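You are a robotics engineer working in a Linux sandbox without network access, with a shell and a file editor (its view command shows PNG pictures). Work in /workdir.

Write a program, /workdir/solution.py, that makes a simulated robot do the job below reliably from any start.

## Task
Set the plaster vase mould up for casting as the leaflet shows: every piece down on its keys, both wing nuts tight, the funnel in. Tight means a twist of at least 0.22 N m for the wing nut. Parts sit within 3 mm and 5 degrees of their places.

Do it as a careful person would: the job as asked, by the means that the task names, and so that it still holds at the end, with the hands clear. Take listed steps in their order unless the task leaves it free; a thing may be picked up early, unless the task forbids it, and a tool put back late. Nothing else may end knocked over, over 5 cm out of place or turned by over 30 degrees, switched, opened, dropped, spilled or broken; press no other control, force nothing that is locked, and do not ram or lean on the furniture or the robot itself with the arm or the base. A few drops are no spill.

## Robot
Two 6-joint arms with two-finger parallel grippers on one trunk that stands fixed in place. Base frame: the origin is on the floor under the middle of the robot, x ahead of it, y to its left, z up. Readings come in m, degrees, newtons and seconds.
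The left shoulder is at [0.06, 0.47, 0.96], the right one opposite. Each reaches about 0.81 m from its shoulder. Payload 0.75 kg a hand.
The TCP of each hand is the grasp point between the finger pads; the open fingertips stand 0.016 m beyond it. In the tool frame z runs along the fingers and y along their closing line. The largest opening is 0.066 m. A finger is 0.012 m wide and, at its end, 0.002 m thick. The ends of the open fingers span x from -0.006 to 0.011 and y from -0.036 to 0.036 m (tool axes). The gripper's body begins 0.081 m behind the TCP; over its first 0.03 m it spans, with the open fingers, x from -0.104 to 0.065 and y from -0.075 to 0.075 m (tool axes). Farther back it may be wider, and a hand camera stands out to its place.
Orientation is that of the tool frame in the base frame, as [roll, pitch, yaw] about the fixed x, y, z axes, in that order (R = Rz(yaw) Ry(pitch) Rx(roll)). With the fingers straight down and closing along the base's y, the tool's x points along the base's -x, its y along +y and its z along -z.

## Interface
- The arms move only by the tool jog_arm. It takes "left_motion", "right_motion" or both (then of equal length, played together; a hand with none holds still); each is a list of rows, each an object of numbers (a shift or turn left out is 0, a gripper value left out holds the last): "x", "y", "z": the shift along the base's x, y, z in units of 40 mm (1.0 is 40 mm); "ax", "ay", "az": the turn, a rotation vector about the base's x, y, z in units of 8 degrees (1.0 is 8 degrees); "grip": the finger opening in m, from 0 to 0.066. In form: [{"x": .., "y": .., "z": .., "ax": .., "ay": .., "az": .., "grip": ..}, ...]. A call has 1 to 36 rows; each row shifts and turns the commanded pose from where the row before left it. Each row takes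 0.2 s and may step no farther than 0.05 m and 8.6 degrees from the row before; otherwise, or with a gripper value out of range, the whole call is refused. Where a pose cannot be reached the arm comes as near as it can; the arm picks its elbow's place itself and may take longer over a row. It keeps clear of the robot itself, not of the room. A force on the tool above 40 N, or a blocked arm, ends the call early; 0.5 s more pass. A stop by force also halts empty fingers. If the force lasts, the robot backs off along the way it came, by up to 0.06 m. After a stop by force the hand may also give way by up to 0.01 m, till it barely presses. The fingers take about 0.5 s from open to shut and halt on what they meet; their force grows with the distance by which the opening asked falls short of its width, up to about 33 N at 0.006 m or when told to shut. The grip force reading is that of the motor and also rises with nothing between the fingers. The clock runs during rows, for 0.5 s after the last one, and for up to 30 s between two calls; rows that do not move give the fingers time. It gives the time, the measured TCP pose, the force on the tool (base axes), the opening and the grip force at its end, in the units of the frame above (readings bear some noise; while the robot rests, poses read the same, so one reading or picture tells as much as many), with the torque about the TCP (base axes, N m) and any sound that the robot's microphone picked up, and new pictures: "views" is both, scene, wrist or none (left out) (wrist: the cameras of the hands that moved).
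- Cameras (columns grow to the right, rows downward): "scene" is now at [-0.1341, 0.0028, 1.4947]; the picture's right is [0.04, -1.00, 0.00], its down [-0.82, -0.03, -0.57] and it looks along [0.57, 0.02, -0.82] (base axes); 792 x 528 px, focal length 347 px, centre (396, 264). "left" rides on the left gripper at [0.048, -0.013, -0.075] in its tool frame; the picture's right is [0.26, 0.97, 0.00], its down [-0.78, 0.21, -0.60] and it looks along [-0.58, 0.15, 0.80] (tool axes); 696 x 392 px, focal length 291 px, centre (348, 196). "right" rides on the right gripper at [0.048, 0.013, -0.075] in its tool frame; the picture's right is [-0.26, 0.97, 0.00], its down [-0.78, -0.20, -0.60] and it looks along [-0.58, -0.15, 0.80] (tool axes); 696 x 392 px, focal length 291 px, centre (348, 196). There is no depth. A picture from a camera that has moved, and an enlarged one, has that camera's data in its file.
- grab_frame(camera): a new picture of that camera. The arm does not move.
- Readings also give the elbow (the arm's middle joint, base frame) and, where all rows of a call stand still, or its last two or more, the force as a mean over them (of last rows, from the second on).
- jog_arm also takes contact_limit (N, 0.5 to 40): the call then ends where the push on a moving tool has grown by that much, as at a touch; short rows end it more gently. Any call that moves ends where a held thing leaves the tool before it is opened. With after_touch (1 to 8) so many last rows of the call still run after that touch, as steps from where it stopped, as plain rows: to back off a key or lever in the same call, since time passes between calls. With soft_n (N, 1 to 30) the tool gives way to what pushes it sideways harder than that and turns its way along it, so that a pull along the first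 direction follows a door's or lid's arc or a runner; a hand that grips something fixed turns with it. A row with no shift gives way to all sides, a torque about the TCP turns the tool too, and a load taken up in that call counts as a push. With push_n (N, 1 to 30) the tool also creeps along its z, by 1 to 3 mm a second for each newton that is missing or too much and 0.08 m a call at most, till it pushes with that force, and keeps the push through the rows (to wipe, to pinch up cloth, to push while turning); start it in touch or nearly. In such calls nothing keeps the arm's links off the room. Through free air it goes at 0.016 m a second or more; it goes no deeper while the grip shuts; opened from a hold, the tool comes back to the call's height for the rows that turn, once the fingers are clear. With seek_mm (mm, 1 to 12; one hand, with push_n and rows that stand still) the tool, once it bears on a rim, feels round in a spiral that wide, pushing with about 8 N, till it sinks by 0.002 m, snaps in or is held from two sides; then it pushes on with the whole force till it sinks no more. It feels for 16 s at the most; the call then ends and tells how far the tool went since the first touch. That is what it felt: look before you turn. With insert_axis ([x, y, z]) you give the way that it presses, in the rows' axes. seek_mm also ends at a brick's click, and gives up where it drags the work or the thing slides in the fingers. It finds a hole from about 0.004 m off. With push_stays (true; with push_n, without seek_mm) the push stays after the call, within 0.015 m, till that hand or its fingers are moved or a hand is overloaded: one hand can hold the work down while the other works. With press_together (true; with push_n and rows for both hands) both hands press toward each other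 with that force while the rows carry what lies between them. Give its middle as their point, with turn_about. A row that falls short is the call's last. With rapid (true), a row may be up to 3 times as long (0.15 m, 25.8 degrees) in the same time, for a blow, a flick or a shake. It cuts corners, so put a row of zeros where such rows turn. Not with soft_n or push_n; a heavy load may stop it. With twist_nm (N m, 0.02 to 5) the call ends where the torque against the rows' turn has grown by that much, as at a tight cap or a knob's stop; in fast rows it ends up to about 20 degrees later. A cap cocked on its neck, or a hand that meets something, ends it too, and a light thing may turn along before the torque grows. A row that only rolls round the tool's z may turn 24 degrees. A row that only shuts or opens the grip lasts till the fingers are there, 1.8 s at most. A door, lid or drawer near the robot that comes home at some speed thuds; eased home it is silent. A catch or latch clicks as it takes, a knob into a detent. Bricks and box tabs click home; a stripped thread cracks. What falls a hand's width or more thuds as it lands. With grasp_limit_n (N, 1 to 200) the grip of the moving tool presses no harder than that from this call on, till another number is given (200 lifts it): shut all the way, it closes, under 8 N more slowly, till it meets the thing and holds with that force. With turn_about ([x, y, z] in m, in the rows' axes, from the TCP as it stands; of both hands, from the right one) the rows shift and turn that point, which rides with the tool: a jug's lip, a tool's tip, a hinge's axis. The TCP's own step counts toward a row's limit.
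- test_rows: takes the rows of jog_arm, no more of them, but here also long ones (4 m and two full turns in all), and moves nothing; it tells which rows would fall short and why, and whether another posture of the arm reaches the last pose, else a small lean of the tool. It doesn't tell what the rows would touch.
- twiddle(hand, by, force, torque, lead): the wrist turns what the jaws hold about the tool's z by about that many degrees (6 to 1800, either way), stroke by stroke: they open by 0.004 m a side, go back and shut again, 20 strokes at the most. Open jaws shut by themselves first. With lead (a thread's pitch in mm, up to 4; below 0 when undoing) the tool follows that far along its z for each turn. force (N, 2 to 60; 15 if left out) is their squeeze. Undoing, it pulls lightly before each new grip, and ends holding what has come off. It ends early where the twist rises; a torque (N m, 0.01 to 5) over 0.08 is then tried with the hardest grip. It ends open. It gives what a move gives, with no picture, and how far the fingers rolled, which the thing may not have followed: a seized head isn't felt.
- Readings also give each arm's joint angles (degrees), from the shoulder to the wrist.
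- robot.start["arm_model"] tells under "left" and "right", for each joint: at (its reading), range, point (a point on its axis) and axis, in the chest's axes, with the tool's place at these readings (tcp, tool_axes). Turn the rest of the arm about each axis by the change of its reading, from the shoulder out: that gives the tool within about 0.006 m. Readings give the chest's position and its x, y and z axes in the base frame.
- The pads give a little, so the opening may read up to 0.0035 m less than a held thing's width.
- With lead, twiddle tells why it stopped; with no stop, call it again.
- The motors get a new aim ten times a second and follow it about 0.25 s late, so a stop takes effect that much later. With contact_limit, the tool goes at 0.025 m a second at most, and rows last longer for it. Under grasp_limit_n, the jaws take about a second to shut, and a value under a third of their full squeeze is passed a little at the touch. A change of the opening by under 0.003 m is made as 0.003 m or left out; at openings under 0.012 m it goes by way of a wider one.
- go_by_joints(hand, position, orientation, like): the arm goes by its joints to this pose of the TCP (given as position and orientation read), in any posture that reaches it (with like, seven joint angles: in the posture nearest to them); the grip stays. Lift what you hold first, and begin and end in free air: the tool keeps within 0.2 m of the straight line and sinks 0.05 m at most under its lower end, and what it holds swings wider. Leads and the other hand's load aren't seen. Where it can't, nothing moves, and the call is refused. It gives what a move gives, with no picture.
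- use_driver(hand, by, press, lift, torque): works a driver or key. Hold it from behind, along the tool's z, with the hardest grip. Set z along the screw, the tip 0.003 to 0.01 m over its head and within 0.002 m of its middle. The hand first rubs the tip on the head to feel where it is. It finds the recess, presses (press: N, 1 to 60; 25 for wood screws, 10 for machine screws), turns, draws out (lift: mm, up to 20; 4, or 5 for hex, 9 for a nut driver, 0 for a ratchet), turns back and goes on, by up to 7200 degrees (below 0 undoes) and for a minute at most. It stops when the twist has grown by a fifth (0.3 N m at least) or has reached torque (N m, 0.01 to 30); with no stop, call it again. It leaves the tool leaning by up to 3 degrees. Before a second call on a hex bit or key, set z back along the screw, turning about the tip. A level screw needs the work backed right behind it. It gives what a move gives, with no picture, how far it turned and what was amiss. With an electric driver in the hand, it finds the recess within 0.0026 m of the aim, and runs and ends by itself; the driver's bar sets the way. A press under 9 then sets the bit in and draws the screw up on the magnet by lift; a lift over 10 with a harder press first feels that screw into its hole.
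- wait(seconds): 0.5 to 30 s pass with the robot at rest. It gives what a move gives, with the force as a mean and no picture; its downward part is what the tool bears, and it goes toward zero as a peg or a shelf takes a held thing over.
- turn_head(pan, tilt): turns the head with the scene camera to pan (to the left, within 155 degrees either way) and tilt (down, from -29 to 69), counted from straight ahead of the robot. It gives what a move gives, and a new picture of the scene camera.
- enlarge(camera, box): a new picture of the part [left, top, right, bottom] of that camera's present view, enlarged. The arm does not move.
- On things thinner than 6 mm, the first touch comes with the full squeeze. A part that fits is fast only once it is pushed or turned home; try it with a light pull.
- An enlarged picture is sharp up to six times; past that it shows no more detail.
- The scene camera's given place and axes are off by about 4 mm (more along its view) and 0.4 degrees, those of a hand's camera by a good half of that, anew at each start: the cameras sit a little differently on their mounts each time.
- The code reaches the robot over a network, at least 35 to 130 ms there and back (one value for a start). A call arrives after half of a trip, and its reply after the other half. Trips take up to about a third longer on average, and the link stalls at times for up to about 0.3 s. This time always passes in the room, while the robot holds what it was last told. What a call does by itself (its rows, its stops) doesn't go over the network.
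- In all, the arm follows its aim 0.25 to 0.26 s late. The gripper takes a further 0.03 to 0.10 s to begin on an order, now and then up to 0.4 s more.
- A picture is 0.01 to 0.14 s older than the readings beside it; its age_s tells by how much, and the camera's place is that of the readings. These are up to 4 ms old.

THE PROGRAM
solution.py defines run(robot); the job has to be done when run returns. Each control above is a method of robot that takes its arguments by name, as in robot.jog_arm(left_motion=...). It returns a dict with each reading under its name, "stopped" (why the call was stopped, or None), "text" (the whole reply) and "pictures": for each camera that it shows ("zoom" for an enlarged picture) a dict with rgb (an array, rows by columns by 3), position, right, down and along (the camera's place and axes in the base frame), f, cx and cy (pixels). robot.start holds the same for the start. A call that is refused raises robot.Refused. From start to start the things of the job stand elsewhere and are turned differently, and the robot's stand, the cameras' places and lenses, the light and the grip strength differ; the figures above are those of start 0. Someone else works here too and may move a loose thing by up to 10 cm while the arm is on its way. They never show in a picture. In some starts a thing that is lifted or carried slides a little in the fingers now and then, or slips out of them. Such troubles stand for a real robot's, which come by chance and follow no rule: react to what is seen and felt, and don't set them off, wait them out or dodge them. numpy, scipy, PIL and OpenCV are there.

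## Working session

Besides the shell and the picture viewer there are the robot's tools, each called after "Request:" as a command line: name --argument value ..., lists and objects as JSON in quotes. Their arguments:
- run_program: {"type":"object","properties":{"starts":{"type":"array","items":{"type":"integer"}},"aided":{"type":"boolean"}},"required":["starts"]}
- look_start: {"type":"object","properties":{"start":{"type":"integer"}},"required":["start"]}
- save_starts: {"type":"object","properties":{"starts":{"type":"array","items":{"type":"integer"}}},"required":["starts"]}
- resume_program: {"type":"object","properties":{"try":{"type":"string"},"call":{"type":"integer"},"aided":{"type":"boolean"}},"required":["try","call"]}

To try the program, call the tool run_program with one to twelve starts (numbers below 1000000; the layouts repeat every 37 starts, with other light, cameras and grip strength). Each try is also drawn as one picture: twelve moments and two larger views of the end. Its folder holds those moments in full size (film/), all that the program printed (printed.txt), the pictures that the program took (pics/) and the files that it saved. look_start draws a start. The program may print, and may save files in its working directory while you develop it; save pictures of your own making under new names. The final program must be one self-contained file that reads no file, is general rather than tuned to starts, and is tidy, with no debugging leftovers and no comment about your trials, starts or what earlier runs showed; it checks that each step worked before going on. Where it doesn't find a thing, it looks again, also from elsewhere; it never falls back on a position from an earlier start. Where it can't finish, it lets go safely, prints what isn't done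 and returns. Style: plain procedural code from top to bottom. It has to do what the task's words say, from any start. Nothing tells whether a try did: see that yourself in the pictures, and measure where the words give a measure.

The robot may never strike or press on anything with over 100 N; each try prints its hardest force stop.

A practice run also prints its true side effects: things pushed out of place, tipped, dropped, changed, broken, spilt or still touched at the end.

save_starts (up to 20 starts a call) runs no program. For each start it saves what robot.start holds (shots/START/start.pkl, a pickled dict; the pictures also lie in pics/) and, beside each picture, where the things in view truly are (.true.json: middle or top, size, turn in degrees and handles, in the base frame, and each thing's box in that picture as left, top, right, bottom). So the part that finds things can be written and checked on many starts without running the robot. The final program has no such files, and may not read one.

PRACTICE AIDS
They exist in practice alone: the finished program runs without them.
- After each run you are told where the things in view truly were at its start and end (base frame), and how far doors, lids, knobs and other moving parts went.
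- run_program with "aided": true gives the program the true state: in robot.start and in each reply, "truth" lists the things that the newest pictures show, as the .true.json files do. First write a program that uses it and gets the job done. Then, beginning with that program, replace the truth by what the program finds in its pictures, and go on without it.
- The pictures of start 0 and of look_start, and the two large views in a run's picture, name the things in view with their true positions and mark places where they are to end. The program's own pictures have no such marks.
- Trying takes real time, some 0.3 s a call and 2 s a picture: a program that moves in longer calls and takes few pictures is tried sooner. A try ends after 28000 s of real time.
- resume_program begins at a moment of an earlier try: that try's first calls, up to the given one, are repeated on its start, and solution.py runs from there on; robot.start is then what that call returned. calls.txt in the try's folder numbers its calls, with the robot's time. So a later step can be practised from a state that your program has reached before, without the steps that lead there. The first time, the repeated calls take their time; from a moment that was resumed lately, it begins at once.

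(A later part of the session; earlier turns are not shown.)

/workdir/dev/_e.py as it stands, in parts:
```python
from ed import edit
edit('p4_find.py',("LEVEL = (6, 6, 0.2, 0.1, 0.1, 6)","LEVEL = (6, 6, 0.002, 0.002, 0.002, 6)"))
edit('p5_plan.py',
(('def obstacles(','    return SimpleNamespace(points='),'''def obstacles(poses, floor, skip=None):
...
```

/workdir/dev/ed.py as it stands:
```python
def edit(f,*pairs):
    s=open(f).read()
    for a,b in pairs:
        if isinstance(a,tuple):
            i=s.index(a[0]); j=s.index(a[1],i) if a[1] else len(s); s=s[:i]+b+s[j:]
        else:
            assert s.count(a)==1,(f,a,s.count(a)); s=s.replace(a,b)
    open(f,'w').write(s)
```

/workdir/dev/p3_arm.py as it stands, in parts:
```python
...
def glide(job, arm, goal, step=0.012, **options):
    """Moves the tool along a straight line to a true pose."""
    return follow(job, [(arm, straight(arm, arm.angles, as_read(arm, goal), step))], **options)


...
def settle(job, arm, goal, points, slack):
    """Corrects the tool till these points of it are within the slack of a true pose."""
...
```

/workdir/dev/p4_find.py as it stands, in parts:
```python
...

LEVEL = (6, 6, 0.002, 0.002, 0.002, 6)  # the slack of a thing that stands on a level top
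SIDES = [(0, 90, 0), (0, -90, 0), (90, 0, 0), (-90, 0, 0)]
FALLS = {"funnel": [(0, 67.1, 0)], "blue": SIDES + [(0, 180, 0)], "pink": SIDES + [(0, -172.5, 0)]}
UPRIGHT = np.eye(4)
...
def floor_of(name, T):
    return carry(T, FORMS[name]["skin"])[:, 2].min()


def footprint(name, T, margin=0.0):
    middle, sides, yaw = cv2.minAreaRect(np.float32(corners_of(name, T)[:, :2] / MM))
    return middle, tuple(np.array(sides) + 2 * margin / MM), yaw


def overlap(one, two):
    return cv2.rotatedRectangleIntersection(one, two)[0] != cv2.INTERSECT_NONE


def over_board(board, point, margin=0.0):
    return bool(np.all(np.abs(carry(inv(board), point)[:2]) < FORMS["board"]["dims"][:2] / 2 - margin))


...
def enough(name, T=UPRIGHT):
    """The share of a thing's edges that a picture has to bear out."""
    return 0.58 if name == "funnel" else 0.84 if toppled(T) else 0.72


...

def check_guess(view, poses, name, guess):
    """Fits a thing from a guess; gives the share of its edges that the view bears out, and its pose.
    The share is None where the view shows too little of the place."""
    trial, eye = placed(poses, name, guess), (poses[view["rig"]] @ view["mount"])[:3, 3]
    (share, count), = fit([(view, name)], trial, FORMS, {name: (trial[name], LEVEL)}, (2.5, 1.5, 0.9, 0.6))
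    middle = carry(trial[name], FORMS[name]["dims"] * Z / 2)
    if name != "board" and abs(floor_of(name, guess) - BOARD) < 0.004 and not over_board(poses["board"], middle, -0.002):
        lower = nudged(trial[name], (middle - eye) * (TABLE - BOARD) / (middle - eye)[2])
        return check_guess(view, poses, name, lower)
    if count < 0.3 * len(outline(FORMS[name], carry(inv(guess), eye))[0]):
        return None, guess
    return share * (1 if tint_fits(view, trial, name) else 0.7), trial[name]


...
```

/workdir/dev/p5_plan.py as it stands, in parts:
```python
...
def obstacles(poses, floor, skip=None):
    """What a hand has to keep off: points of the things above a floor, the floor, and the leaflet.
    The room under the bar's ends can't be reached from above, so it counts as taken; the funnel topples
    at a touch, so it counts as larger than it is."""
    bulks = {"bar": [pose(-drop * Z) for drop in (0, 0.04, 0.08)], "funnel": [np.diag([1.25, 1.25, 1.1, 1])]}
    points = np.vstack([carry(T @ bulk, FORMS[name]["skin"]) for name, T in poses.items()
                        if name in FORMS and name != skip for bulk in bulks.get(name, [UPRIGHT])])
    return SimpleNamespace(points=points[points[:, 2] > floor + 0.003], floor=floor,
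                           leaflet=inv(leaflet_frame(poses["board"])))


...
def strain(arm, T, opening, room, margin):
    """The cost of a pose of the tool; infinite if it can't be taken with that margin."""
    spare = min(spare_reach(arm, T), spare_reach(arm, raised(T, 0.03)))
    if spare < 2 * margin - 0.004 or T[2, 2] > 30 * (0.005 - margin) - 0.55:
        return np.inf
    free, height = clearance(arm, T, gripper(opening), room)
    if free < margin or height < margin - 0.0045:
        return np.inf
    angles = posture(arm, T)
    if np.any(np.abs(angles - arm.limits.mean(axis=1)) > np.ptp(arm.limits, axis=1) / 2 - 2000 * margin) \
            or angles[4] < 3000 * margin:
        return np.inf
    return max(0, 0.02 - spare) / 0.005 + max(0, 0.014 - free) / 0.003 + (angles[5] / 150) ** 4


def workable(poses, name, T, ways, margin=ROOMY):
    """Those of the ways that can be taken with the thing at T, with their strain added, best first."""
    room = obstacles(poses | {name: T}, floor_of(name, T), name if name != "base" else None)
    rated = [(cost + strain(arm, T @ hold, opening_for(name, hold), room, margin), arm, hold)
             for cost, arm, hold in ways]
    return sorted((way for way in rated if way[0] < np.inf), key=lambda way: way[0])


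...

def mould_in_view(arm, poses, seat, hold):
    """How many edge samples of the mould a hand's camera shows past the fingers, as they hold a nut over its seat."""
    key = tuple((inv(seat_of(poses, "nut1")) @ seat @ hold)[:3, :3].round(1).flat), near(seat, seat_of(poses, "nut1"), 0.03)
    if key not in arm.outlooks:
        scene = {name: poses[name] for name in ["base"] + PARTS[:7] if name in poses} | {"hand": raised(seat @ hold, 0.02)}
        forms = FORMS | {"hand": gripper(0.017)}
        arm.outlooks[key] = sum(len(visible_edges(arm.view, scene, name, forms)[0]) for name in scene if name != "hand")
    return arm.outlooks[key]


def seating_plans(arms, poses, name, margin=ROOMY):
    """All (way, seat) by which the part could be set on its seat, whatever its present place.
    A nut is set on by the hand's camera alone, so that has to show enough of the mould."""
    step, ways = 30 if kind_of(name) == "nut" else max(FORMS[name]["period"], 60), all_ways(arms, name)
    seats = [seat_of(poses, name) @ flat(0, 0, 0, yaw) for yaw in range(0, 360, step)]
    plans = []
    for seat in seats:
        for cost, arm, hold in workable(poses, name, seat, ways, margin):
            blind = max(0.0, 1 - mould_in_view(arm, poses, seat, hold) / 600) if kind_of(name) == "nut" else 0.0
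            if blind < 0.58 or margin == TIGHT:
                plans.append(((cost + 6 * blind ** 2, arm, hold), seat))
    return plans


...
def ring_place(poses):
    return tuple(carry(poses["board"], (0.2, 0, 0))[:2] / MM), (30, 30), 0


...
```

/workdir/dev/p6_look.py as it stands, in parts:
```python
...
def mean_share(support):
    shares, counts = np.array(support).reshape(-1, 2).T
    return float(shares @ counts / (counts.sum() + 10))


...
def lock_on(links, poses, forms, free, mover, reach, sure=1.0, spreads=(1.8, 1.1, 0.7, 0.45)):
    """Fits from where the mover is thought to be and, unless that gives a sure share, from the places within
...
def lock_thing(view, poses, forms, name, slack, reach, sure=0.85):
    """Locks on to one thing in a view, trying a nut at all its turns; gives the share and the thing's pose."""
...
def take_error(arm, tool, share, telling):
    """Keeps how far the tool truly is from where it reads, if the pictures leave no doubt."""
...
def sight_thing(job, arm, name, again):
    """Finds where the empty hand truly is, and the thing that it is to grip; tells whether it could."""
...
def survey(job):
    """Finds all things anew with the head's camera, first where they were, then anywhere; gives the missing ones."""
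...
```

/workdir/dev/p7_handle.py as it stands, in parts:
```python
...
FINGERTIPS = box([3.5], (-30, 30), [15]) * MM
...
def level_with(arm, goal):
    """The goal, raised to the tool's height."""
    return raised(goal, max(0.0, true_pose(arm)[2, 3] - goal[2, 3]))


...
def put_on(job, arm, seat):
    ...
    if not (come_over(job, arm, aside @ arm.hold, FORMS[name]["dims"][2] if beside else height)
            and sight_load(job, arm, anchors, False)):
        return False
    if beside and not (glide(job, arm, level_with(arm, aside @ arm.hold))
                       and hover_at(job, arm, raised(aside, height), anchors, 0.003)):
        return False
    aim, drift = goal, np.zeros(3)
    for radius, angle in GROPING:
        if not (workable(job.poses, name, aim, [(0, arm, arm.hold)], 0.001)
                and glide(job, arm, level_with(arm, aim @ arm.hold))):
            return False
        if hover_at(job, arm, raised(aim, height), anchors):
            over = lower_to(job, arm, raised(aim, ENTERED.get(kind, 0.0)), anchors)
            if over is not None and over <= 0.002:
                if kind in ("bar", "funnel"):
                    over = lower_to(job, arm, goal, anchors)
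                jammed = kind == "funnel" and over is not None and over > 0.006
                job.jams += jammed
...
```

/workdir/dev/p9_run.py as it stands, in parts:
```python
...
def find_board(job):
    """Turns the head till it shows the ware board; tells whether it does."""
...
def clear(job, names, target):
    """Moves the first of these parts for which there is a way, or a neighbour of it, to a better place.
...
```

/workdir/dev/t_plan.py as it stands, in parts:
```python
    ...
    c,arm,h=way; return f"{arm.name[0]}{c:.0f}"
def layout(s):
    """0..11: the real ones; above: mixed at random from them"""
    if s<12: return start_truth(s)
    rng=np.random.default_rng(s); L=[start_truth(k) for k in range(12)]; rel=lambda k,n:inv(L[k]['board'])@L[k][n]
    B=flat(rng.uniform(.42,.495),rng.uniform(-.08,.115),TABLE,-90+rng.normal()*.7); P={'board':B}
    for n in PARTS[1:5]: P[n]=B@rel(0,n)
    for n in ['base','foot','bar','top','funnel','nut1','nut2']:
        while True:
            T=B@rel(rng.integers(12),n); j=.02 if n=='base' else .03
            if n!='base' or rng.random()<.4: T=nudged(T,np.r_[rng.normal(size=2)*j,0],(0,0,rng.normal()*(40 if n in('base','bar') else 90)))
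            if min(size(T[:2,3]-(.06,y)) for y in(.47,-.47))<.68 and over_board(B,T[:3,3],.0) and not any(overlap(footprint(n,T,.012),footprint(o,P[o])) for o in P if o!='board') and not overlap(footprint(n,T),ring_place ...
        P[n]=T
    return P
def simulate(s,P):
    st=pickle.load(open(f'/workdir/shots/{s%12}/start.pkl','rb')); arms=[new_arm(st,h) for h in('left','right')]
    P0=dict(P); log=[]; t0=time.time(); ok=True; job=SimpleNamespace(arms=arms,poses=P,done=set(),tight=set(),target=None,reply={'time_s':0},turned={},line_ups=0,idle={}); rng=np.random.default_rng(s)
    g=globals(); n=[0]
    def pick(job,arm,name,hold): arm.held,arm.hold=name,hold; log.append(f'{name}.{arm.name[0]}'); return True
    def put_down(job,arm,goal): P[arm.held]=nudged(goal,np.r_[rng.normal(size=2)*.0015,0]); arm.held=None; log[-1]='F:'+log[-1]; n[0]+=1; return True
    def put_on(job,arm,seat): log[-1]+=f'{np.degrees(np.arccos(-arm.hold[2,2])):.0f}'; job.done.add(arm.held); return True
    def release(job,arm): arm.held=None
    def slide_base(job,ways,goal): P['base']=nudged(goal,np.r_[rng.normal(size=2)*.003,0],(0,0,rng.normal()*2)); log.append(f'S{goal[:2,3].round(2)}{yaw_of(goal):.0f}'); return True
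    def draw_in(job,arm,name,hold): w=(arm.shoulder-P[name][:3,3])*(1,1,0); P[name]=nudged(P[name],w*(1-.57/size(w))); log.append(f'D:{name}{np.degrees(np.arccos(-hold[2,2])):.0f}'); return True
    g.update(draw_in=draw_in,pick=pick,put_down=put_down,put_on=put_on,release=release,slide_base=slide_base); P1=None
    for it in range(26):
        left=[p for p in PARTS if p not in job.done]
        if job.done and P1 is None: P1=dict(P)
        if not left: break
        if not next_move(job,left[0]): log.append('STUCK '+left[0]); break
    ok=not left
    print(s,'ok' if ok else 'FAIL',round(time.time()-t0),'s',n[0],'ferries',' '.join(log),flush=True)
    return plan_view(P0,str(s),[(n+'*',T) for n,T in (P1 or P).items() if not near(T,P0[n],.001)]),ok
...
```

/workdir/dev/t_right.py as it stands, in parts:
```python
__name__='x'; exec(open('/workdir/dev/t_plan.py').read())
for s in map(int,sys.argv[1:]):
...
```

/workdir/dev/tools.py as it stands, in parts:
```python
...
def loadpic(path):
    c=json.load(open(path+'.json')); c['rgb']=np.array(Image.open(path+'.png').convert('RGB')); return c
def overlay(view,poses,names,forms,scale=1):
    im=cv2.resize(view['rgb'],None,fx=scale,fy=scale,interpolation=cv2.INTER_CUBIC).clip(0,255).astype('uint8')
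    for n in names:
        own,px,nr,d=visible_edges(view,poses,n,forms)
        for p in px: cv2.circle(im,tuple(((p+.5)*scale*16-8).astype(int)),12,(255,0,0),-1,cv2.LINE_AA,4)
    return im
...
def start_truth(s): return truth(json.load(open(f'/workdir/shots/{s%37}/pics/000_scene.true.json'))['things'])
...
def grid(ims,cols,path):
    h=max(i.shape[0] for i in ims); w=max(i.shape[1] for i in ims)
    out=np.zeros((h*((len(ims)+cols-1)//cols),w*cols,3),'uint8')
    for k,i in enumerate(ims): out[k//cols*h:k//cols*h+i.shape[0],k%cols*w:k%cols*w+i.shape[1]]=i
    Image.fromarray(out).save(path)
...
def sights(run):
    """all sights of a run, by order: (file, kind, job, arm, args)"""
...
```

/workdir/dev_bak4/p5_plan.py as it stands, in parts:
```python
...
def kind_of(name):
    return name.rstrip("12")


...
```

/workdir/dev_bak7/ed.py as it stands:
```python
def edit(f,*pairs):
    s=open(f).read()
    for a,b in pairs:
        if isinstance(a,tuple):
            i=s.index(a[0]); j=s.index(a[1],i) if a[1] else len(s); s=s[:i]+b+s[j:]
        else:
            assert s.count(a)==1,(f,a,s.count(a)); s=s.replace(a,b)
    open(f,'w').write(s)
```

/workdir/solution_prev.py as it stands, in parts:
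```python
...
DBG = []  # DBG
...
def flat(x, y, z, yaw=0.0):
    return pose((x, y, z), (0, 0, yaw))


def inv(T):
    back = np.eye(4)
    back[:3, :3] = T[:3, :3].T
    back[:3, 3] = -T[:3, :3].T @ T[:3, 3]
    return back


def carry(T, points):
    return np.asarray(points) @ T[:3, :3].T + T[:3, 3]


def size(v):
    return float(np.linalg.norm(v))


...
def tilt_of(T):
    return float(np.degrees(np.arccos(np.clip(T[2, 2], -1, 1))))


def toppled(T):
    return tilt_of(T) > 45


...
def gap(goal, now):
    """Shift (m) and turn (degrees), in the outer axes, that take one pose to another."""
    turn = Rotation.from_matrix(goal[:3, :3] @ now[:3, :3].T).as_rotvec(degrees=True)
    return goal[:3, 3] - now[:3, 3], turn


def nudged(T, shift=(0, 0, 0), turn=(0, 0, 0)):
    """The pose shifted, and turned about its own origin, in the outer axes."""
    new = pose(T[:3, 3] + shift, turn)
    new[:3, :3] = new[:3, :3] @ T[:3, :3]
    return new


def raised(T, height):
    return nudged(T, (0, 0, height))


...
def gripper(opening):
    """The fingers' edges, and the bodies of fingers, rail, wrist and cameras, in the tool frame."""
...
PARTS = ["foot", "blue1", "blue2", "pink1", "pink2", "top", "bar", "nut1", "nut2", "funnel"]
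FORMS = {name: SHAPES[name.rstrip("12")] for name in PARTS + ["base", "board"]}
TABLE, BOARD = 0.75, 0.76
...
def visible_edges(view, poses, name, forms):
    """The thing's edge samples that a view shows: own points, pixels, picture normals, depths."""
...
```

```bash
cd /workdir/dev; python3 - <<'E'
from ed import edit
edit('p5_plan.py',
(('def mould_in_view(','def seating_plans('),'''def mould_in_view(arm, poses, seat, tool):
    """How many edge samples of the mould a hand's camera shows past the fingers, as they hold a nut over its seat."""
    key = tuple((inv(seat) @ tool)[:3].round(2).flat)
    if key not in arm.outlooks:
        names, forms = [name for name in ["base"] + PARTS[:7] if name in poses], FORMS | {"hand": gripper(0.017)}
        scene = {name: poses[name] for name in names} | {"hand": raised(tool, 0.02)}
        arm.outlooks[key] = sum(len(visible_edges(arm.view, scene, name, forms)[0]) for name in names)
    return arm.outlooks[key]


'''),
('mould_in_view(arm, poses, seat, hold) / 600','mould_in_view(arm, poses, seats[0], seat @ hold) / 600'))
edit('t_plan.py',
(('def layout(s):','def simulate'),'''def layout(s):
    """0..23: the real ones; above: mixed at random from them"""
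    if s<24: return start_truth(s)
    rng=np.random.default_rng(s); L=[start_truth(k) for k in range(24)]; rel=lambda k,n:inv(L[k]['board'])@L[k][n]
    B=flat(rng.uniform(.42,.55),rng.uniform(-.08,.135),TABLE,-90+rng.normal()*.7); P={'board':B}
    for n in PARTS[1:5]: P[n]=B@rel(0,n)
    for n in ['base','foot','bar','top','funnel','nut1','nut2']:
        while True:
            T=B@rel(rng.integers(24),n); j=.02 if n=='base' else .035
            if n!='base' or rng.random()<.3: T=nudged(T,np.r_[rng.normal(size=2)*j,0],(0,0,rng.normal()*(40 if n in('base','bar') else 90)))
            T[2,3]=BOARD
            if not over_board(B,T[:3,3],0):
                r={'nut':.011,'funnel':.009}.get(kind_of(n))
                if not r or over_board(B,T[:3,3],-r) or not over_board(B,T[:3,3],-.025): continue
                T[2,3]=TABLE
                if any(over_board(B,p) and p[2]<BOARD for p in carry(T,FORMS[n]['skin'])): continue
            if min(size(T[:2,3]-(.06,y)) for y in(.47,-.47))<(.7 if n!='top' else .66) and not any(overlap(footprint(n,T,.01),footprint(o,P[o])) for o in P if o!='board') and not overlap(footprint(n,T),ring_place(P)): break
        P[n]=T
    return P
'''),
("shots/{s%12}/","shots/{s%24}/"),
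("line_ups=0,idle={})","line_ups=0,jams=0,idle={})"),
("    ok=not left\n","    ok=not left; log+=['TIGHT']*sum('TIGHT' in d for d in DBG); DBG.clear(); pickle.dump(P,open(f'/tmp/plan{s}.pkl','wb'))\n"))
E
(python3 t_plan.py $(seq 0 11) > /tmp/p0.txt 2>&1 &) ; timeout 570 python3 t_plan.py $(seq 12 23) > /tmp/p1.txt 2>&1; cat /tmp/p0.txt /tmp/p1.txt | sed -E 's/ferries//; s/ +/ /g'
```

```text
0 ok 52 s 2 F:bar.l F:funnel.r S[0.4 0.04]-90 foot.l10 blue1.l0 blue2.l0 pink1.l0 pink2.l0 top.r20 bar.l0 nut1.r40 nut2.r20 funnel.r20
1 ok 49 s 2 F:bar.r F:nut1.r S[0.4 0.04]-90 foot.l20 blue1.l0 blue2.l0 pink1.l0 pink2.l0 top.r20 bar.r20 nut1.r0 nut2.r40 funnel.r30
2 ok 49 s 1 F:bar.l S[0.4 0.01]-90 foot.l10 blue1.l10 blue2.l0 pink1.l10 pink2.l0 top.r20 bar.l10 nut1.r0 nut2.r30 funnel.r10
3 ok 59 s 3 F:blue1.l F:bar.r F:nut1.r S[0.39 0.02]45 foot.l10 blue1.l0 blue2.l0 pink1.l0 pink2.l0 top.r10 bar.r10 nut1.r30 nut2.r0 funnel.r10
4 ok 43 s 1 F:bar.l S[0.43 0.02]-90 foot.l10 blue1.l10 blue2.l0 pink1.l10 pink2.l0 top.r30 bar.l10 nut1.r40 nut2.r0 funnel.l10
5 ok 45 s 0 S[0.41 0.09]-110 foot.l10 blue1.l10 blue2.l0 pink1.l0 pink2.l0 top.r20 bar.l20 nut1.r10 nut2.l20 funnel.r30
6 ok 42 s 1 F:nut2.l S[0.43 0.12]-110 foot.l10 blue1.l10 blue2.l0 pink1.l0 pink2.l0 top.r30 bar.r30 nut1.r20 nut2.l10 funnel.l10
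7 ok 54 s 2 F:bar.r F:pink1.l S[ 0.37 -0.02]-90 foot.l10 blue1.l10 blue2.l0 pink1.l0 pink2.l10 top.r0 bar.r0 nut1.r10 nut2.r20 funnel.r0
8 ok 49 s 2 F:bar.l F:pink1.l S[0.4 0. ]96 foot.l10 blue1.l10 blue2.l0 pink1.l10 pink2.l0 top.r10 bar.l10 nut1.r20 nut2.r0 funnel.r10
9 ok 49 s 2 F:bar.r F:pink1.l S[ 0.34 -0.04]-90 foot.l10 blue1.l10 blue2.l0 pink1.l0 pink2.l20 top.r0 bar.r0 nut1.r0 nut2.r10 funnel.r0
10 ok 47 s 1 F:bar.l S[0.43 0.02]-90 foot.l10 blue1.l10 blue2.l0 pink1.l10 pink2.l0 top.r20 bar.l10 nut1.l10 nut2.r0 funnel.r20
12 ok 52 s 2 F:bar.l F:nut2.r S[0.4 0.11]-89 foot.l10 blue1.l0 blue2.l0 pink1.l0 pink2.l0 top.r30 bar.l0 nut1.l30 nut2.r20 funnel.r30 TIGHT
13 ok 49 s 2 F:bar.r F:pink1.l S[0.41 0.01]-90 foot.l10 blue1.l10 blue2.l0 pink1.l0 pink2.l10 top.r10 bar.r10 nut1.r30 nut2.r0 funnel.r20
14 ok 52 s 5 F:foot.l F:bar.r F:blue2.l F:pink1.l F:nut2.r S[0.43 0.02]-90 foot.l10 blue1.l10 blue2.l0 pink1.l0 pink2.l20 top.r20 bar.r20 nut1.r40 nut2.r10 funnel.r20
15 ok 63 s 3 F:bar.l F:nut2.r F:nut2.l S[0.42 0.11]-101 foot.l10 blue1.l0 blue2.l0 pink1.l0 pink2.l0 top.r30 bar.l0 nut1.r20 nut2.l0 funnel.l20
16 ok 60 s 2 F:bar.r F:nut1.r S[0.37 0.02]-90 foot.l10 blue1.l0 blue2.l0 pink1.l0 pink2.l0 top.r20 bar.r10 nut1.r30 nut2.r0 funnel.r10
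17 ok 47 s 2 F:bar.l F:pink1.l S[0.4 0. ]-90 foot.l10 blue1.l10 blue2.l0 pink1.l10 pink2.l0 top.r10 bar.l10 nut1.r0 nut2.r30 funnel.r10
18 ok 42 s 1 F:nut2.r S[0.43 0.02]-90 foot.l10 blue1.l10 blue2.l0 pink1.l10 pink2.l0 top.r20 bar.l30 nut1.r10 nut2.l30 funnel.r20
19 ok 44 s 2 F:bar.l F:nut1.r S[0.4 0.04]-90 foot.l10 blue1.l0 blue2.l0 pink1.l0 pink2.l0 top.r20 bar.l0 nut1.r40 nut2.r0 funnel.r20
20 ok 42 s 1 F:bar.l S[0.39 0.1 ]-90 foot.l10 blue1.l0 blue2.l0 pink1.l0 pink2.l0 top.r30 bar.l0 nut1.r20 nut2.l20 funnel.r30
21 ok 49 s 2 F:bar.l F:nut2.r S[0.4 0.04]-90 foot.l10 blue1.l0 blue2.l0 pink1.l0 pink2.l0 top.r20 bar.l0 nut1.r0 nut2.r40 funnel.r40
22 ok 45 s 1 F:bar.r S[0.4 0.04]-90 foot.l10 blue1.l0 blue2.l0 pink1.l0 pink2.l0 top.r20 bar.r20 nut1.r0 nut2.l30 funnel.r20
```

```bash
cd /workdir/dev; cat /tmp/p0.txt /tmp/p1.txt | sed -E 's/ferries//; s/ +/ /g' | grep -E "^(11|23) "; python3 -m cProfile -s cumtime t_plan.py 21 2>&1 | head -45 | cut -c1-140
```

```text
21 ok 73 s 2 ferries F:bar.l F:nut2.r S[0.4  0.04]-90 foot.l10 blue1.l0 blue2.l0 pink1.l0 pink2.l0 top.r20 bar.l0 nut1.r0 nut2.r40 funnel.r4
         57643759 function calls (57626637 primitive calls) in 73.475 seconds

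   Ordered by: cumulative time

   ncalls  tottime  percall  cumtime  percall filename:lineno(function)
    540/1    0.008    0.000   73.476   73.476 {built-in method builtins.exec}
        1    0.001    0.001   73.476   73.476 t_plan.py:1(<module>)
        1    0.000    0.000   72.758   72.758 t_plan.py:24(simulate)
       13    0.003    0.000   72.747    5.596 p9_run.py:71(next_move)
      570    0.237    0.000   59.721    0.105 p5_plan.py:100(workable)
    75336    0.568    0.000   57.580    0.001 p5_plan.py:85(strain)
       86    0.064    0.001   56.138    0.653 p5_plan.py:129(seating_plans)
       74    0.009    0.000   52.263    0.706 p5_plan.py:271(seating_cost)
    30134    0.239    0.000   46.850    0.002 p3_arm.py:76(posture)
    30134    2.210    0.000   46.375    0.002 p3_arm.py:50(solve_joints)
        1    0.031    0.031   35.825   35.825 p5_plan.py:278(base_target)
        4    0.000    0.000   29.635    7.409 p9_run.py:47(clear)
   131459    6.780    0.000   27.630    0.000 p3_arm.py:37(forward)
        4    0.000    0.000   18.249    4.562 p5_plan.py:327(<genexpr>)
        2    0.001    0.000   11.385    5.693 p5_plan.py:232(clearing_plan)
        2    0.004    0.002   10.926    5.463 p5_plan.py:188(ferry_plan)
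   131890    3.390    0.000   10.922    0.000 p0_head.py:74(gap)
  1007823    2.510    0.000   10.912    0.000 p0_head.py:31(pose)
      132    0.015    0.000   10.041    0.076 p5_plan.py:143(best_plan)
    13944    0.067    0.000    8.837    0.001 p5_plan.py:119(mould_in_view)
    16616    0.009    0.000    8.638    0.001 {built-in method builtins.sum}
     6174    0.013    0.000    8.627    0.001 p5_plan.py:125(<genexpr>)
     5488    0.241    0.000    8.613    0.002 p2_fit.py:80(visible_edges)
    35271    3.230    0.000    6.969    0.000 p5_plan.py:64(clearance)
   131469    1.833    0.000    6.473    0.000 numeric.py:1556(cross)
     5488    2.575    0.000    5.969    0.001 p2_fit.py:43(hidden)
  1007823    5.812    0.000    5.812    0.000 {Rodrigues}
  2106598    5.171    0.000    5.171    0.000 {method 'reduce' of 'numpy.ufunc' objects}
   131892    2.403    0.000    4.759    0.000 numeric.py:2373(isclose)
   133564    2.586    0.000    4.147    0.000 _linalg.py:2442(lstsq)
   394509    1.116    0.000    4.059    0.000 numeric.py:1482(moveaxis)
   259227    2.334    0.000    3.786    0.000 _index_tricks_impl.py:344(__getitem__)
  1110552    3.584    0.000    3.728    0.000 p0_head.py:50(carry)
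  1526543    2.495    0.000    3.415    0.000 _twodim_base_impl.py:176(eye)
   789018    1.577    0.000    2.467    0.000 numeric.py:1420(normalize_axis_tuple)
   699624    0.907    0.000    2.423    0.000 fromnumeric.py:89(_wrapreduction_any_all)
   644672    0.302    0.000    2.334    0.000 {method 'max' of 'numpy.ndarray' objects}
   339552    0.948    0.000    2.038    0.000 _linalg.py:2623(norm)
   644723    0.176    0.000    2.032    0.000 _methods.py:41(_amax)
```

```bash
cd /workdir/dev; (nohup python3 t_plan.py 11 23 $(seq 24 70) > /tmp/p0.txt 2>&1 &); ls ../runs/027_start16/pics | head -30 | tr '\n' ' '; ls ../runs/027_start16/pics | wc -l; ls ../runs/027_start22/pics | wc -l; ls ../runs/027_start22/pics | tail -20 | tr '\n' ' '; grep -n "dbg\|show(" p6_look.py | sed -n 1,30p | cut -c1-120; sed -n 136,158p p6_look.py
```

```text
000_left.json 000_left.png 000_right.json 000_right.png 000_scene.json 000_scene.png 007_scene.json 007_scene.png 008_zoom.json 008_zoom.png 009_zoom.json 009_zoom.png 010_zoom.json 010_zoom.png 014_left.json 014_left.png 016_left.json 016_left.png 023_right.json 023_right.png 025_right.json 025_right.png 034_left.json 034_left.png 038_left.json 038_left.png 044_left.json 044_left.png 045_zoom.json 045_zoom.png 620
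478
689_right.json 689_right.png 698_zoom.json 698_zoom.png 699_zoom.json 699_zoom.png 700_zoom.json 700_zoom.png 701_zoom.json 701_zoom.png 705_left.json 705_left.png 709_zoom.json 709_zoom.png 710_zoom.json 710_zoom.png 711_zoom.json 711_zoom.png 712_zoom.json 712_zoom.png 82:    dbg("mount", arm.name, round(share, 2), *((g * k).round(2) for g, k in zip(gap(poses["camera"], arm.told_mount), 
83:    show(links[0][0], poses, [WIDE], forms, "mount")  # DBG
104:    dbg("   hold", round(share, 2), *((g * k).round(1) for g, k in zip(gap(poses[name], inv(arm.hold)), (1000, 1))))
121:    dbg("   sight", round(share, 2), (error[0] / MM).round(1), error[1].round(1), "off", ((error[0] - arm.error[0]) 
151:    dbg("   thing", *((g * k).round(1) for g, k in zip(gap(poses[name], job.poses[name]), (1000, 1))), ' '.join(f"{n
152:    show(view, poses, names, forms, "sight")  # DBG
179:    dbg("   load", ' '.join(f"{'H' if v is head else ''}{n}:{s:.2f}/{c}" for (v, n), (s, c) in zip(links, support) i
180:    show(view, poses, anchors + others + [name], forms, "sight", head)  # DBG
209:    dbg("  firm", ' '.join(f"{n}:{s:.2f}{(gap(poses[n], seat_of(poses, n))[0][:2] / MM).round(1)}" for (_, n), (s, c
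217:            dbg("  mould", name, round(share, 2), len(results), *((g * k).round(1) for g, k in zip(gap(poses[name], 
224:    show(view, poses, ["base"] + [name for name in PARTS if on_mould(poses, name)], FORMS, "mould")  # DBG
239:        if share is not None and share <= enough(name, T): dbg("  gone", name, round(share, 2))  # DBG
258:    show(view, poses, [name for _, name in links], forms, "search")  # DBG

def sight_thing(job, arm, name, again):
    """Finds where the empty hand truly is, and the thing that it is to grip; tells whether it could."""
    keep_sight(job, "thing", arm, name, again)  # DBG
    view = make_view(wrist_picture(job, arm), "hand", arm.mount)
    poses, forms = job.poses | {"hand": true_pose(arm)}, FORMS | {"hand": gripper(arm.width)}
    mounted = on_mould(poses, name)
    others = mould_anchors(job) if mounted else neighbours(job, poses["hand"])
    names = [name] + [other for other in others if other != name]
    links, free = [(view, other) for other in names], {"hand": (poses["hand"], HAND_SLACK)}
    _, poses = lock_on(links, poses, forms, free, "hand", HAND_REACH, 0.8 if again else 1)
    slack = THREADED if on_rod(poses, name) else KEYED if name in job.done else PERCHED if mounted else LEVEL
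    poses[name] = lock_thing(view, poses, forms, name, slack, slack)[1]
    free |= {other: (poses[other], KNOWN if other != name else slack) for other in names}
    support = fit(links, poses, forms, free, FINE)
    dbg("   thing", *((g * k).round(1) for g, k in zip(gap(poses[name], job.poses[name]), (1000, 1))), ' '.join(f"{n}:{s:.2f}/{c}" for (v, n), (s, c) in zip(links, support) if c))  # DBG
    show(view, poses, names, forms, "sight")  # DBG
    share = mean_share(support[:1] if again or support[0][1] > 40 else support)
    if not take_error(arm, poses["hand"], share, not again and mean_share(support) > 0.75):
        return False
    take_pose(job, name, poses[name])
    return True
```

```bash
cd /workdir/dev; python3 - <<'E'
from ed import edit
edit('p4_find.py',
('''LEVEL = (6, 6, 0.002, 0.002, 0.002, 6)  # the slack of a thing that stands on a level top
''','''LEVEL = (6, 6, 0.002, 0.002, 0.002, 6)  # the slack of a thing that stands on a level top
TIPPED = (6, 6, 4, 12, 12, 8)  # and of one that may have tipped over the board's edge
'''),
('''    return 0.58 if name == "funnel" else 0.84 if toppled(T) else 0.72
''','''    return 0.58 if name == "funnel" else 0.84 if toppled(T) else 0.78 if tilt_of(T) > 3 else 0.72
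'''),
('''def check_guess(view, poses, name, guess):''','''def sunk_to_table(view, poses, name):
    """A thing's pose, moved along the line of sight till the thing rests on the table."""
    ray = carry(poses[name], FORMS[name]["dims"] * Z / 2) - (poses[view["rig"]] @ view["mount"])[:3, 3]
    return nudged(poses[name], ray * (TABLE - floor_of(name, poses[name])) / ray[2])


def or_tipped(view, poses, forms, name, share):
    """A part's share and pose; or those of the part tipped over the board's edge, if a view bears that out better."""
    T = poses[name]
    if name in PARTS and not toppled(T) and 0.35 < share < 0.88 and not over_board(poses["board"], T[:3, 3], 0.008):
        tipped = sunk_to_table(view, poses | {name: lock_thing(view, poses, forms, name, TIPPED, TIPPED)[1]}, name)
        other, trial = lock_on([(view, name)], poses | {name: tipped}, forms, {name: (tipped, LEVEL)}, name, LEVEL, 0)
        if other > share + 0.06 and not toppled(tipped):
            return other, trial[name]
    return share, T


def check_guess(view, poses, name, guess):'''),
('''    middle = carry(trial[name], FORMS[name]["dims"] * Z / 2)
    if name != "board" and abs(floor_of(name, guess) - BOARD) < 0.004 and not over_board(poses["board"], middle, -0.002):
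        lower = nudged(trial[name], (middle - eye) * (TABLE - BOARD) / (middle - eye)[2])
        return check_guess(view, poses, name, lower)
''','''    middle = carry(trial[name], FORMS[name]["dims"] * Z / 2)
    if name != "board" and abs(floor_of(name, guess) - BOARD) < 0.004 and not over_board(poses["board"], middle, -0.002):
        return check_guess(view, poses, name, sunk_to_table(view, trial, name))
'''),
('''    return share * (1 if tint_fits''','''    share, trial[name] = or_tipped(view, trial, FORMS, name, share)
    return share * (1 if tint_fits'''))
edit('p6_look.py',
('''    poses[name] = lock_thing(view, poses, forms, name, slack, slack)[1]
''','''    share, poses[name] = lock_thing(view, poses, forms, name, slack, slack)
    if not again:
        poses[name] = or_tipped(view, poses, forms, name, share)[1]
'''),
('''    if not take_error(arm, poses["hand"], share, not again and mean_share(support) > 0.75):
''','''    jumped = again and not mounted and size(gap(poses[name], job.poses[name])[1]) > 7
    if jumped or not take_error(arm, poses["hand"], share, not again and mean_share(support) > 0.75):
'''))
edit('p5_plan.py',
('''    return max(0, 0.02 - spare) / 0.005 + max(0, 0.014 - free) / 0.003 + (angles[5] / 150) ** 4
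''','''    return (max(0, 0.02 - spare) / 0.005 + max(0, 0.014 - free) / 0.003 + max(0, 0.006 - free) / 0.001
            + (angles[5] / 150) ** 4)
'''))
E
grep -n "def reach_for" -A32 p7_handle.py; ls ../runs/027_start22/s*.pkl | head -3; grep -n "def keep_sight" -A4 p*.py | cut -c1-220; cat /tmp/p0.txt | sed -E 's/ferries//; s/ +/ /g'
```

```text
77:def reach_for(job, arm, name, hold, hover):
78-    """Brings the fingers down to a hold on a thing, by sight; tells whether they got there."""
79-    if not come_over(job, arm, job.poses[name] @ hold, hover):
80-        return False
81-    if not sight_thing(job, arm, name, False):
82-        if name != "base" and not on_mould(job.poses, name):
83-            del job.poses[name]
84-        return False
85-    if not workable(job.poses, name, job.poses[name], [(0, arm, hold)], 0.001):
86-        return False
87-    goal = job.poses[name] @ hold
88-    if not (glide(job, arm, level_with(arm, goal)) and glide(job, arm, raised(goal, hover))
89-            and sight_thing(job, arm, name, True)):
90-        return False
91-    goal = job.poses[name] @ hold
92-    if not settle(job, arm, raised(goal, hover), FINGERTIPS, 0.0012 if kind_of(name) == "nut" else 0.002):
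93-        return False
94-    short = sink_to(job, arm, goal)
95-    dbg("  reach", name, "short", round(short / MM, 1), (gap(true_pose(arm), goal)[0] / MM).round(1))  # DBG
96-    if short > 0.004:
97-        back_off(job, arm)
98-    return short <= 0.004
99-
100-
101-def grip(job, arm, name, hold, hover):
102-    """Shuts the fingers on a thing; tells whether they have it as planned."""
103-    set_grip(job, [arm], opening_for(name, hold))
104-    if not reach_for(job, arm, name, hold, hover):
105-        return False
106-    set_grip(job, [arm], 0.0, grasp_limit_n=14 if name == "funnel" else 200)
107-    dbg("  grip", name, "width", arm.width, job.reply[arm.name + "_grasp_force"])  # DBG
108-    if abs(arm.width - (0.007 if name == "base" else width_at(name, hold))) < 0.005:
109-        return True
../runs/027_start22/s009_41.pkl
../runs/027_start22/s010_44.pkl
../runs/027_start22/s011_51.pkl
p6_look.py:9:def keep_sight(job, kind, arm, *args):  # DBG
p6_look.py-10-    import pickle  # DBG
p6_look.py-11-    if hasattr(job.robot, "calls"): pickle.dump((kind, job.poses, arm, args), open(f"s{SHOWN[0] + 1:03d}_{job.robot.calls}.pkl", "wb"))  # DBG
p6_look.py-12-
p6_look.py-13-
```

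```bash
cd /workdir/dev; python3 - <<'E'
from ed import edit
edit('p5_plan.py',
(('''    The room under the bar's ends can't''','    return SimpleNamespace(points'),'''    The room under the bar's ends and the funnel's rim can't be reached from above, so it counts as taken;
    the funnel topples at a touch, so it counts as larger than it is."""
    points = np.vstack([carry(raised(T, -drop), FORMS[name]["skin"] * ((1.25, 1.25, 1.1) if name == "funnel" else 1))
                        for name, T in poses.items() if name in FORMS and name != skip
                        for drop in {"bar": (0, 0.04, 0.08), "funnel": (0, 0.025)}.get(name, [0])])
'''))
edit('p7_handle.py',
(('    if not workable(job.poses, name, job.poses[name], [(0, arm, hold)], 0.001):\n        return False\n    goal = job.poses[name] @ hold\n    if not (glide','    if not settle(job, arm, raised(goal, hover), FINGERTIPS'),
'''    goal = job.poses[name] @ hold
    if not (still_workable(job, arm, name, job.poses[name], hold)
            and glide(job, arm, level_with(arm, goal)) and glide(job, arm, raised(goal, hover))
            and sight_thing(job, arm, name, True) and still_workable(job, arm, name, job.poses[name], hold)):
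        return False
    goal = job.poses[name] @ hold
'''),
('''def reach_for(''','''def still_workable(job, arm, name, T, hold):
    return bool(workable(job.poses, name, T, [(0, arm, hold)], 0.0005))


def reach_for('''),
('''        if not (workable(job.poses, name, aim, [(0, arm, arm.hold)], 0.001)
                and glide(job, arm, level_with(arm, aim @ arm.hold))):''','''        if not (still_workable(job, arm, name, aim, arm.hold) and glide(job, arm, level_with(arm, aim @ arm.hold))):'''))
E
cat > t_tip.py <<'E'
import os; os.environ['OMP_NUM_THREADS']='1'; os.environ['OPENBLAS_NUM_THREADS']='1'
exec(open('/workdir/dev/tools.py').read())
def first_survey(run):
    d=f'/workdir/runs/{run}/'
    pics=sorted((p[:-4] for p in glob.glob(d+'pics/*.png')),key=lambda p:int(os.path.basename(p).split('_')[0]))
    sc=[p for p in pics if p.endswith('scene')][1:]; zs=[p for p in pics if p.endswith('zoom')][:3]
    class R(Seq):
        def turn_head(self,pan,tilt): return {'pictures':{'scene':loadpic(sc.pop(0))}}
    job=SimpleNamespace(robot=R(zs),poses={},done=set(),tight=set()); find_board(job); t0=time.time(); miss=survey(job)
    return job,miss,time.time()-t0
if __name__=='__main__':
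  for run in sys.argv[1:]:
    job,miss,t=first_survey(run); s=int(run.split('start')[1]); TP=start_truth(s%37); off=(job.poses['board']-TP['board'])[:2,3]
    o=[]
    for n,T in job.poses.items():
        if n in PARTS:
            d=min((T[:2,3]-U[:2,3]-off for m,U in TP.items() if kind_of(m)==kind_of(n)),key=size)
            if size(d)>.004 or tilt_of(T)>1 or floor_of(n,T)<.757: o.append(f"{n} d{(d*1000).round()} tilt {tilt_of(T):.0f} {T[:2,2].round(2)} floor {floor_of(n,T):.3f}")
    print(run,miss,round(t),'s',o,flush=True)
E
python3 t_tip.py 027_start16 027_start22 027_start12 027_start21 027_start20 027_start15 027_start18; cat /tmp/p0.txt | sed -E 's/ferries//; s/ +/ /g'
```

```text
027_start16 [] 10 s ['top d[ 1. -1.] tilt 9 [0.16 0.01] floor 0.750', 'nut2 d[ 0. -1.] tilt 0 [-0. -0.] floor 0.750']
027_start22 [] 11 s ['nut2 d[1. 2.] tilt 18 [-0.3  -0.06] floor 0.750']
027_start12 [] 10 s ['nut1 d[-2.  0.] tilt 0 [-0. -0.] floor 0.750']
027_start21 [] 9 s ['nut2 d[-1.  0.] tilt 0 [-0.  0.] floor 0.750']
027_start20 [] 8 s []
027_start15 [] 8 s []
027_start18 [] 7 s []
11 ok 49 s 2 F:bar.l F:nut1.r S[0.4 0.11]-90 foot.l10 blue1.l0 blue2.l0 pink1.l0 pink2.l0 top.r30 bar.l0 nut1.l0 nut2.r20 funnel.r30
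23 ok 48 s 4 F:foot.l F:blue1.l F:bar.r F:pink1.l S[0.4 0. ]-90 foot.l10 blue1.l0 blue2.l10 pink1.l10 pink2.l0 top.r10 bar.r10 nut1.r30 nut2.r0 funnel.r10
```

```bash
cd /workdir/dev; cat > /tmp/ts.py <<'E'
import os; os.environ['OMP_NUM_THREADS']='1'
exec(open('/workdir/dev/tools.py').read())
ims=[]
def show(view,poses,names,forms,*a): ims.append(overlay(view,poses,names,forms))
for run,ks in (('027_start16',(93,102)),('027_start22',(90,94,98)),('027_start15',(97,))):
    for f,kind,job,arm,args in sights(run):
        if int(f[1:4]) in ks:
            DBG.clear(); t0=time.time(); r=sight_thing(job,arm,*args); T=job.poses[args[0]]
            print(run,f,args,r,round(time.time()-t0,1),'s tilt',round(tilt_of(T)),'floor',round(floor_of(args[0],T),4),DBG)
grid(ims,2,'/tmp/a.png')
E
python3 /tmp/ts.py
```

```text
027_start16 s093_372.pkl ('top', False) False 0.6 s tilt 0 floor 0.76 ['   thing [-1.3  1.3  0. ] [ 0.  -0.  -1.3] top:0.49/179 board:1.00/117', '   sight 0.47 [ 8.4 -2.  -2.7] [-0.5  1.7 -0.3] off [ 3.4  1.5 -5.6] [-0.8  1.3 -0.2] ']
027_start16 s102_401.pkl ('top', False) False 0.5 s tilt 0 floor 0.76 ['   thing [-1.3  1.9  0. ] [ 0.   0.  -1.7] top:0.49/169 board:1.00/99', '   sight 0.46 [ 8.9 -1.9 -3.7] [-0.9  1.9 -0.5] off [ 4.   1.6 -6.7] [-1.2  1.4 -0.4] ']
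027_start22 s090_494.pkl ('nut2', False) True 1.9 s tilt 20 floor 0.75 ['   thing [2.6 0.7 3. ] [  4.  -19.2   6.9] nut2:0.95/276 funnel:0.94/283 base:1.00/33 board:0.95/373', '   sight 0.92 [-9.  -8.2  2.9] [-1.1  1.3  1.7] off [ 0.8 -0.2 -0.9] [0.6 0.3 0.1] L']
027_start22 s094_516.pkl ('nut2', False) True 1.3 s tilt 20 floor 0.75 ['   thing [ 2.3 -0.6  3. ] [  3.9 -19.4   6.8] nut2:0.93/277 funnel:0.98/251 base:1.00/14 board:0.89/343', '   sight 0.9 [-9.2 -8.6  3.5] [-1.   1.3  1.7] off [ 0.3 -1.  -0.8] [0.8 0.  0.2] L']
027_start22 s098_538.pkl ('nut2', False) True 1.4 s tilt 19 floor 0.75 ['   thing [ 2.1 -1.3  3. ] [  4.6 -18.9   6.8] nut2:0.96/265 funnel:0.99/270 board:0.92/359', '   sight 0.93 [-11.9   2.9  -3. ] [ 2.9 -0.5  1.9] off [-0.5 -0.1 -0.4] [ 0.3  0.7 -0.1] L']
027_start15 s097_540.pkl ('nut2', True) False 1.4 s tilt 0 floor 0.7599 ['   thing [-3.1  3.5  0. ] [-0.  -0.  16.3] nut2:0.67/93 funnel:0.98/87 board:0.75/322']
```

View /tmp/a.png

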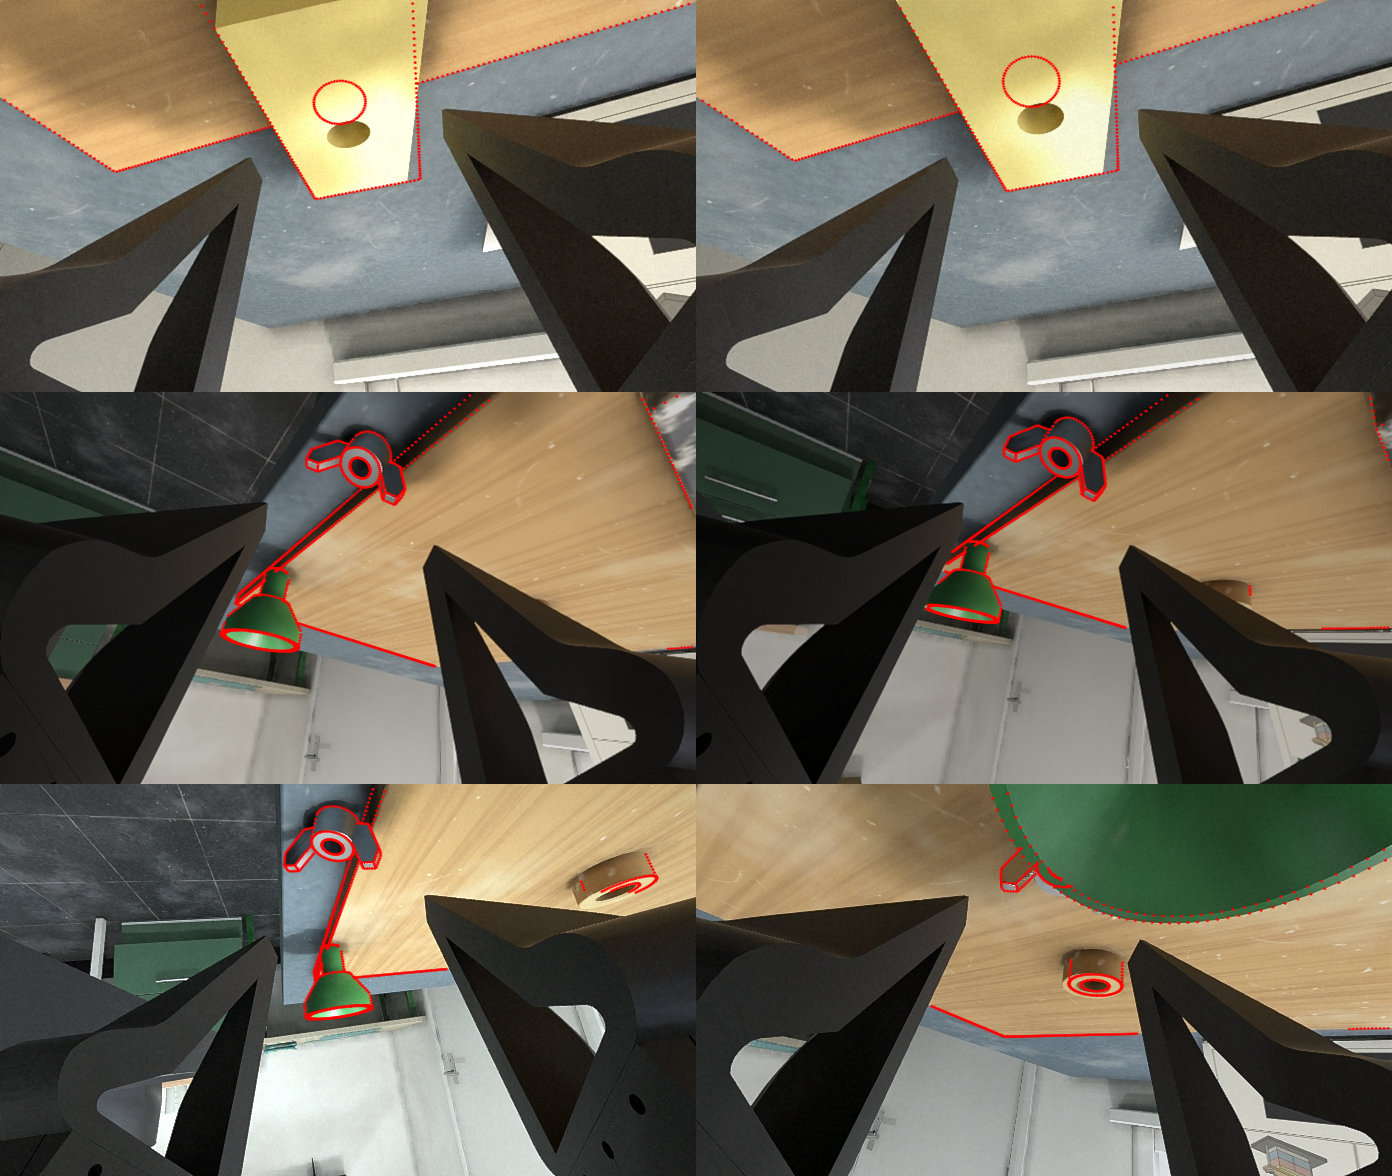

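```bash
cd /workdir/dev; cat > /tmp/ts2.py <<'E'
import os; os.environ['OMP_NUM_THREADS']='1'
exec(open('/workdir/dev/tools.py').read())
o=or_tipped
def or_tipped(view,poses,forms,name,share):
    T=poses[name]; print(' in',share,carry(inv(poses['board']),T[:3,3]))
    s,U=lock_thing(view,poses,forms,name,TIPPED,TIPPED); print(' tipped',s,tilt_of(U),floor_of(name,U),gap(U,T))
    return o(view,poses,forms,name,share)
for f,kind,job,arm,args in sights('027_start16'):
    if int(f[1:4]) in (93,102): DBG.clear(); r=sight_thing(job,arm,*args); print(f,r,DBG)
E
python3 /tmp/ts2.py
```

```text
 in 0.5185185185185185 [0.2757 0.1475 0.0096]
 tipped 0.9523809523809523 10.832353579561339 0.7472934415173762 (array([ 0.0149, -0.0014, -0.0016]), array([-0.7098, 10.8117, -4.3238]))
s093_372.pkl False ['   thing [-1.3  1.3  0. ] [ 0.  -0.  -1.3] top:0.49/179 board:1.00/117', '   sight 0.47 [ 8.4 -2.  -2.7] [-0.5  1.7 -0.3] off [ 3.4  1.5 -5.6] [-0.8  1.3 -0.2] ']
 in 0.4748603351955307 [0.276  0.1475 0.0096]
 tipped 0.95 11.409274572770663 0.7459449696824321 (array([ 0.015 , -0.0017, -0.0023]), array([-0.8339, 11.3818, -4.5468]))
s102_401.pkl False ['   thing [-1.3  1.9  0. ] [ 0.   0.  -1.7] top:0.49/169 board:1.00/99', '   sight 0.46 [ 8.9 -1.9 -3.7] [-0.9  1.9 -0.5] off [ 4.   1.6 -6.7] [-1.2  1.4 -0.4] ']
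```

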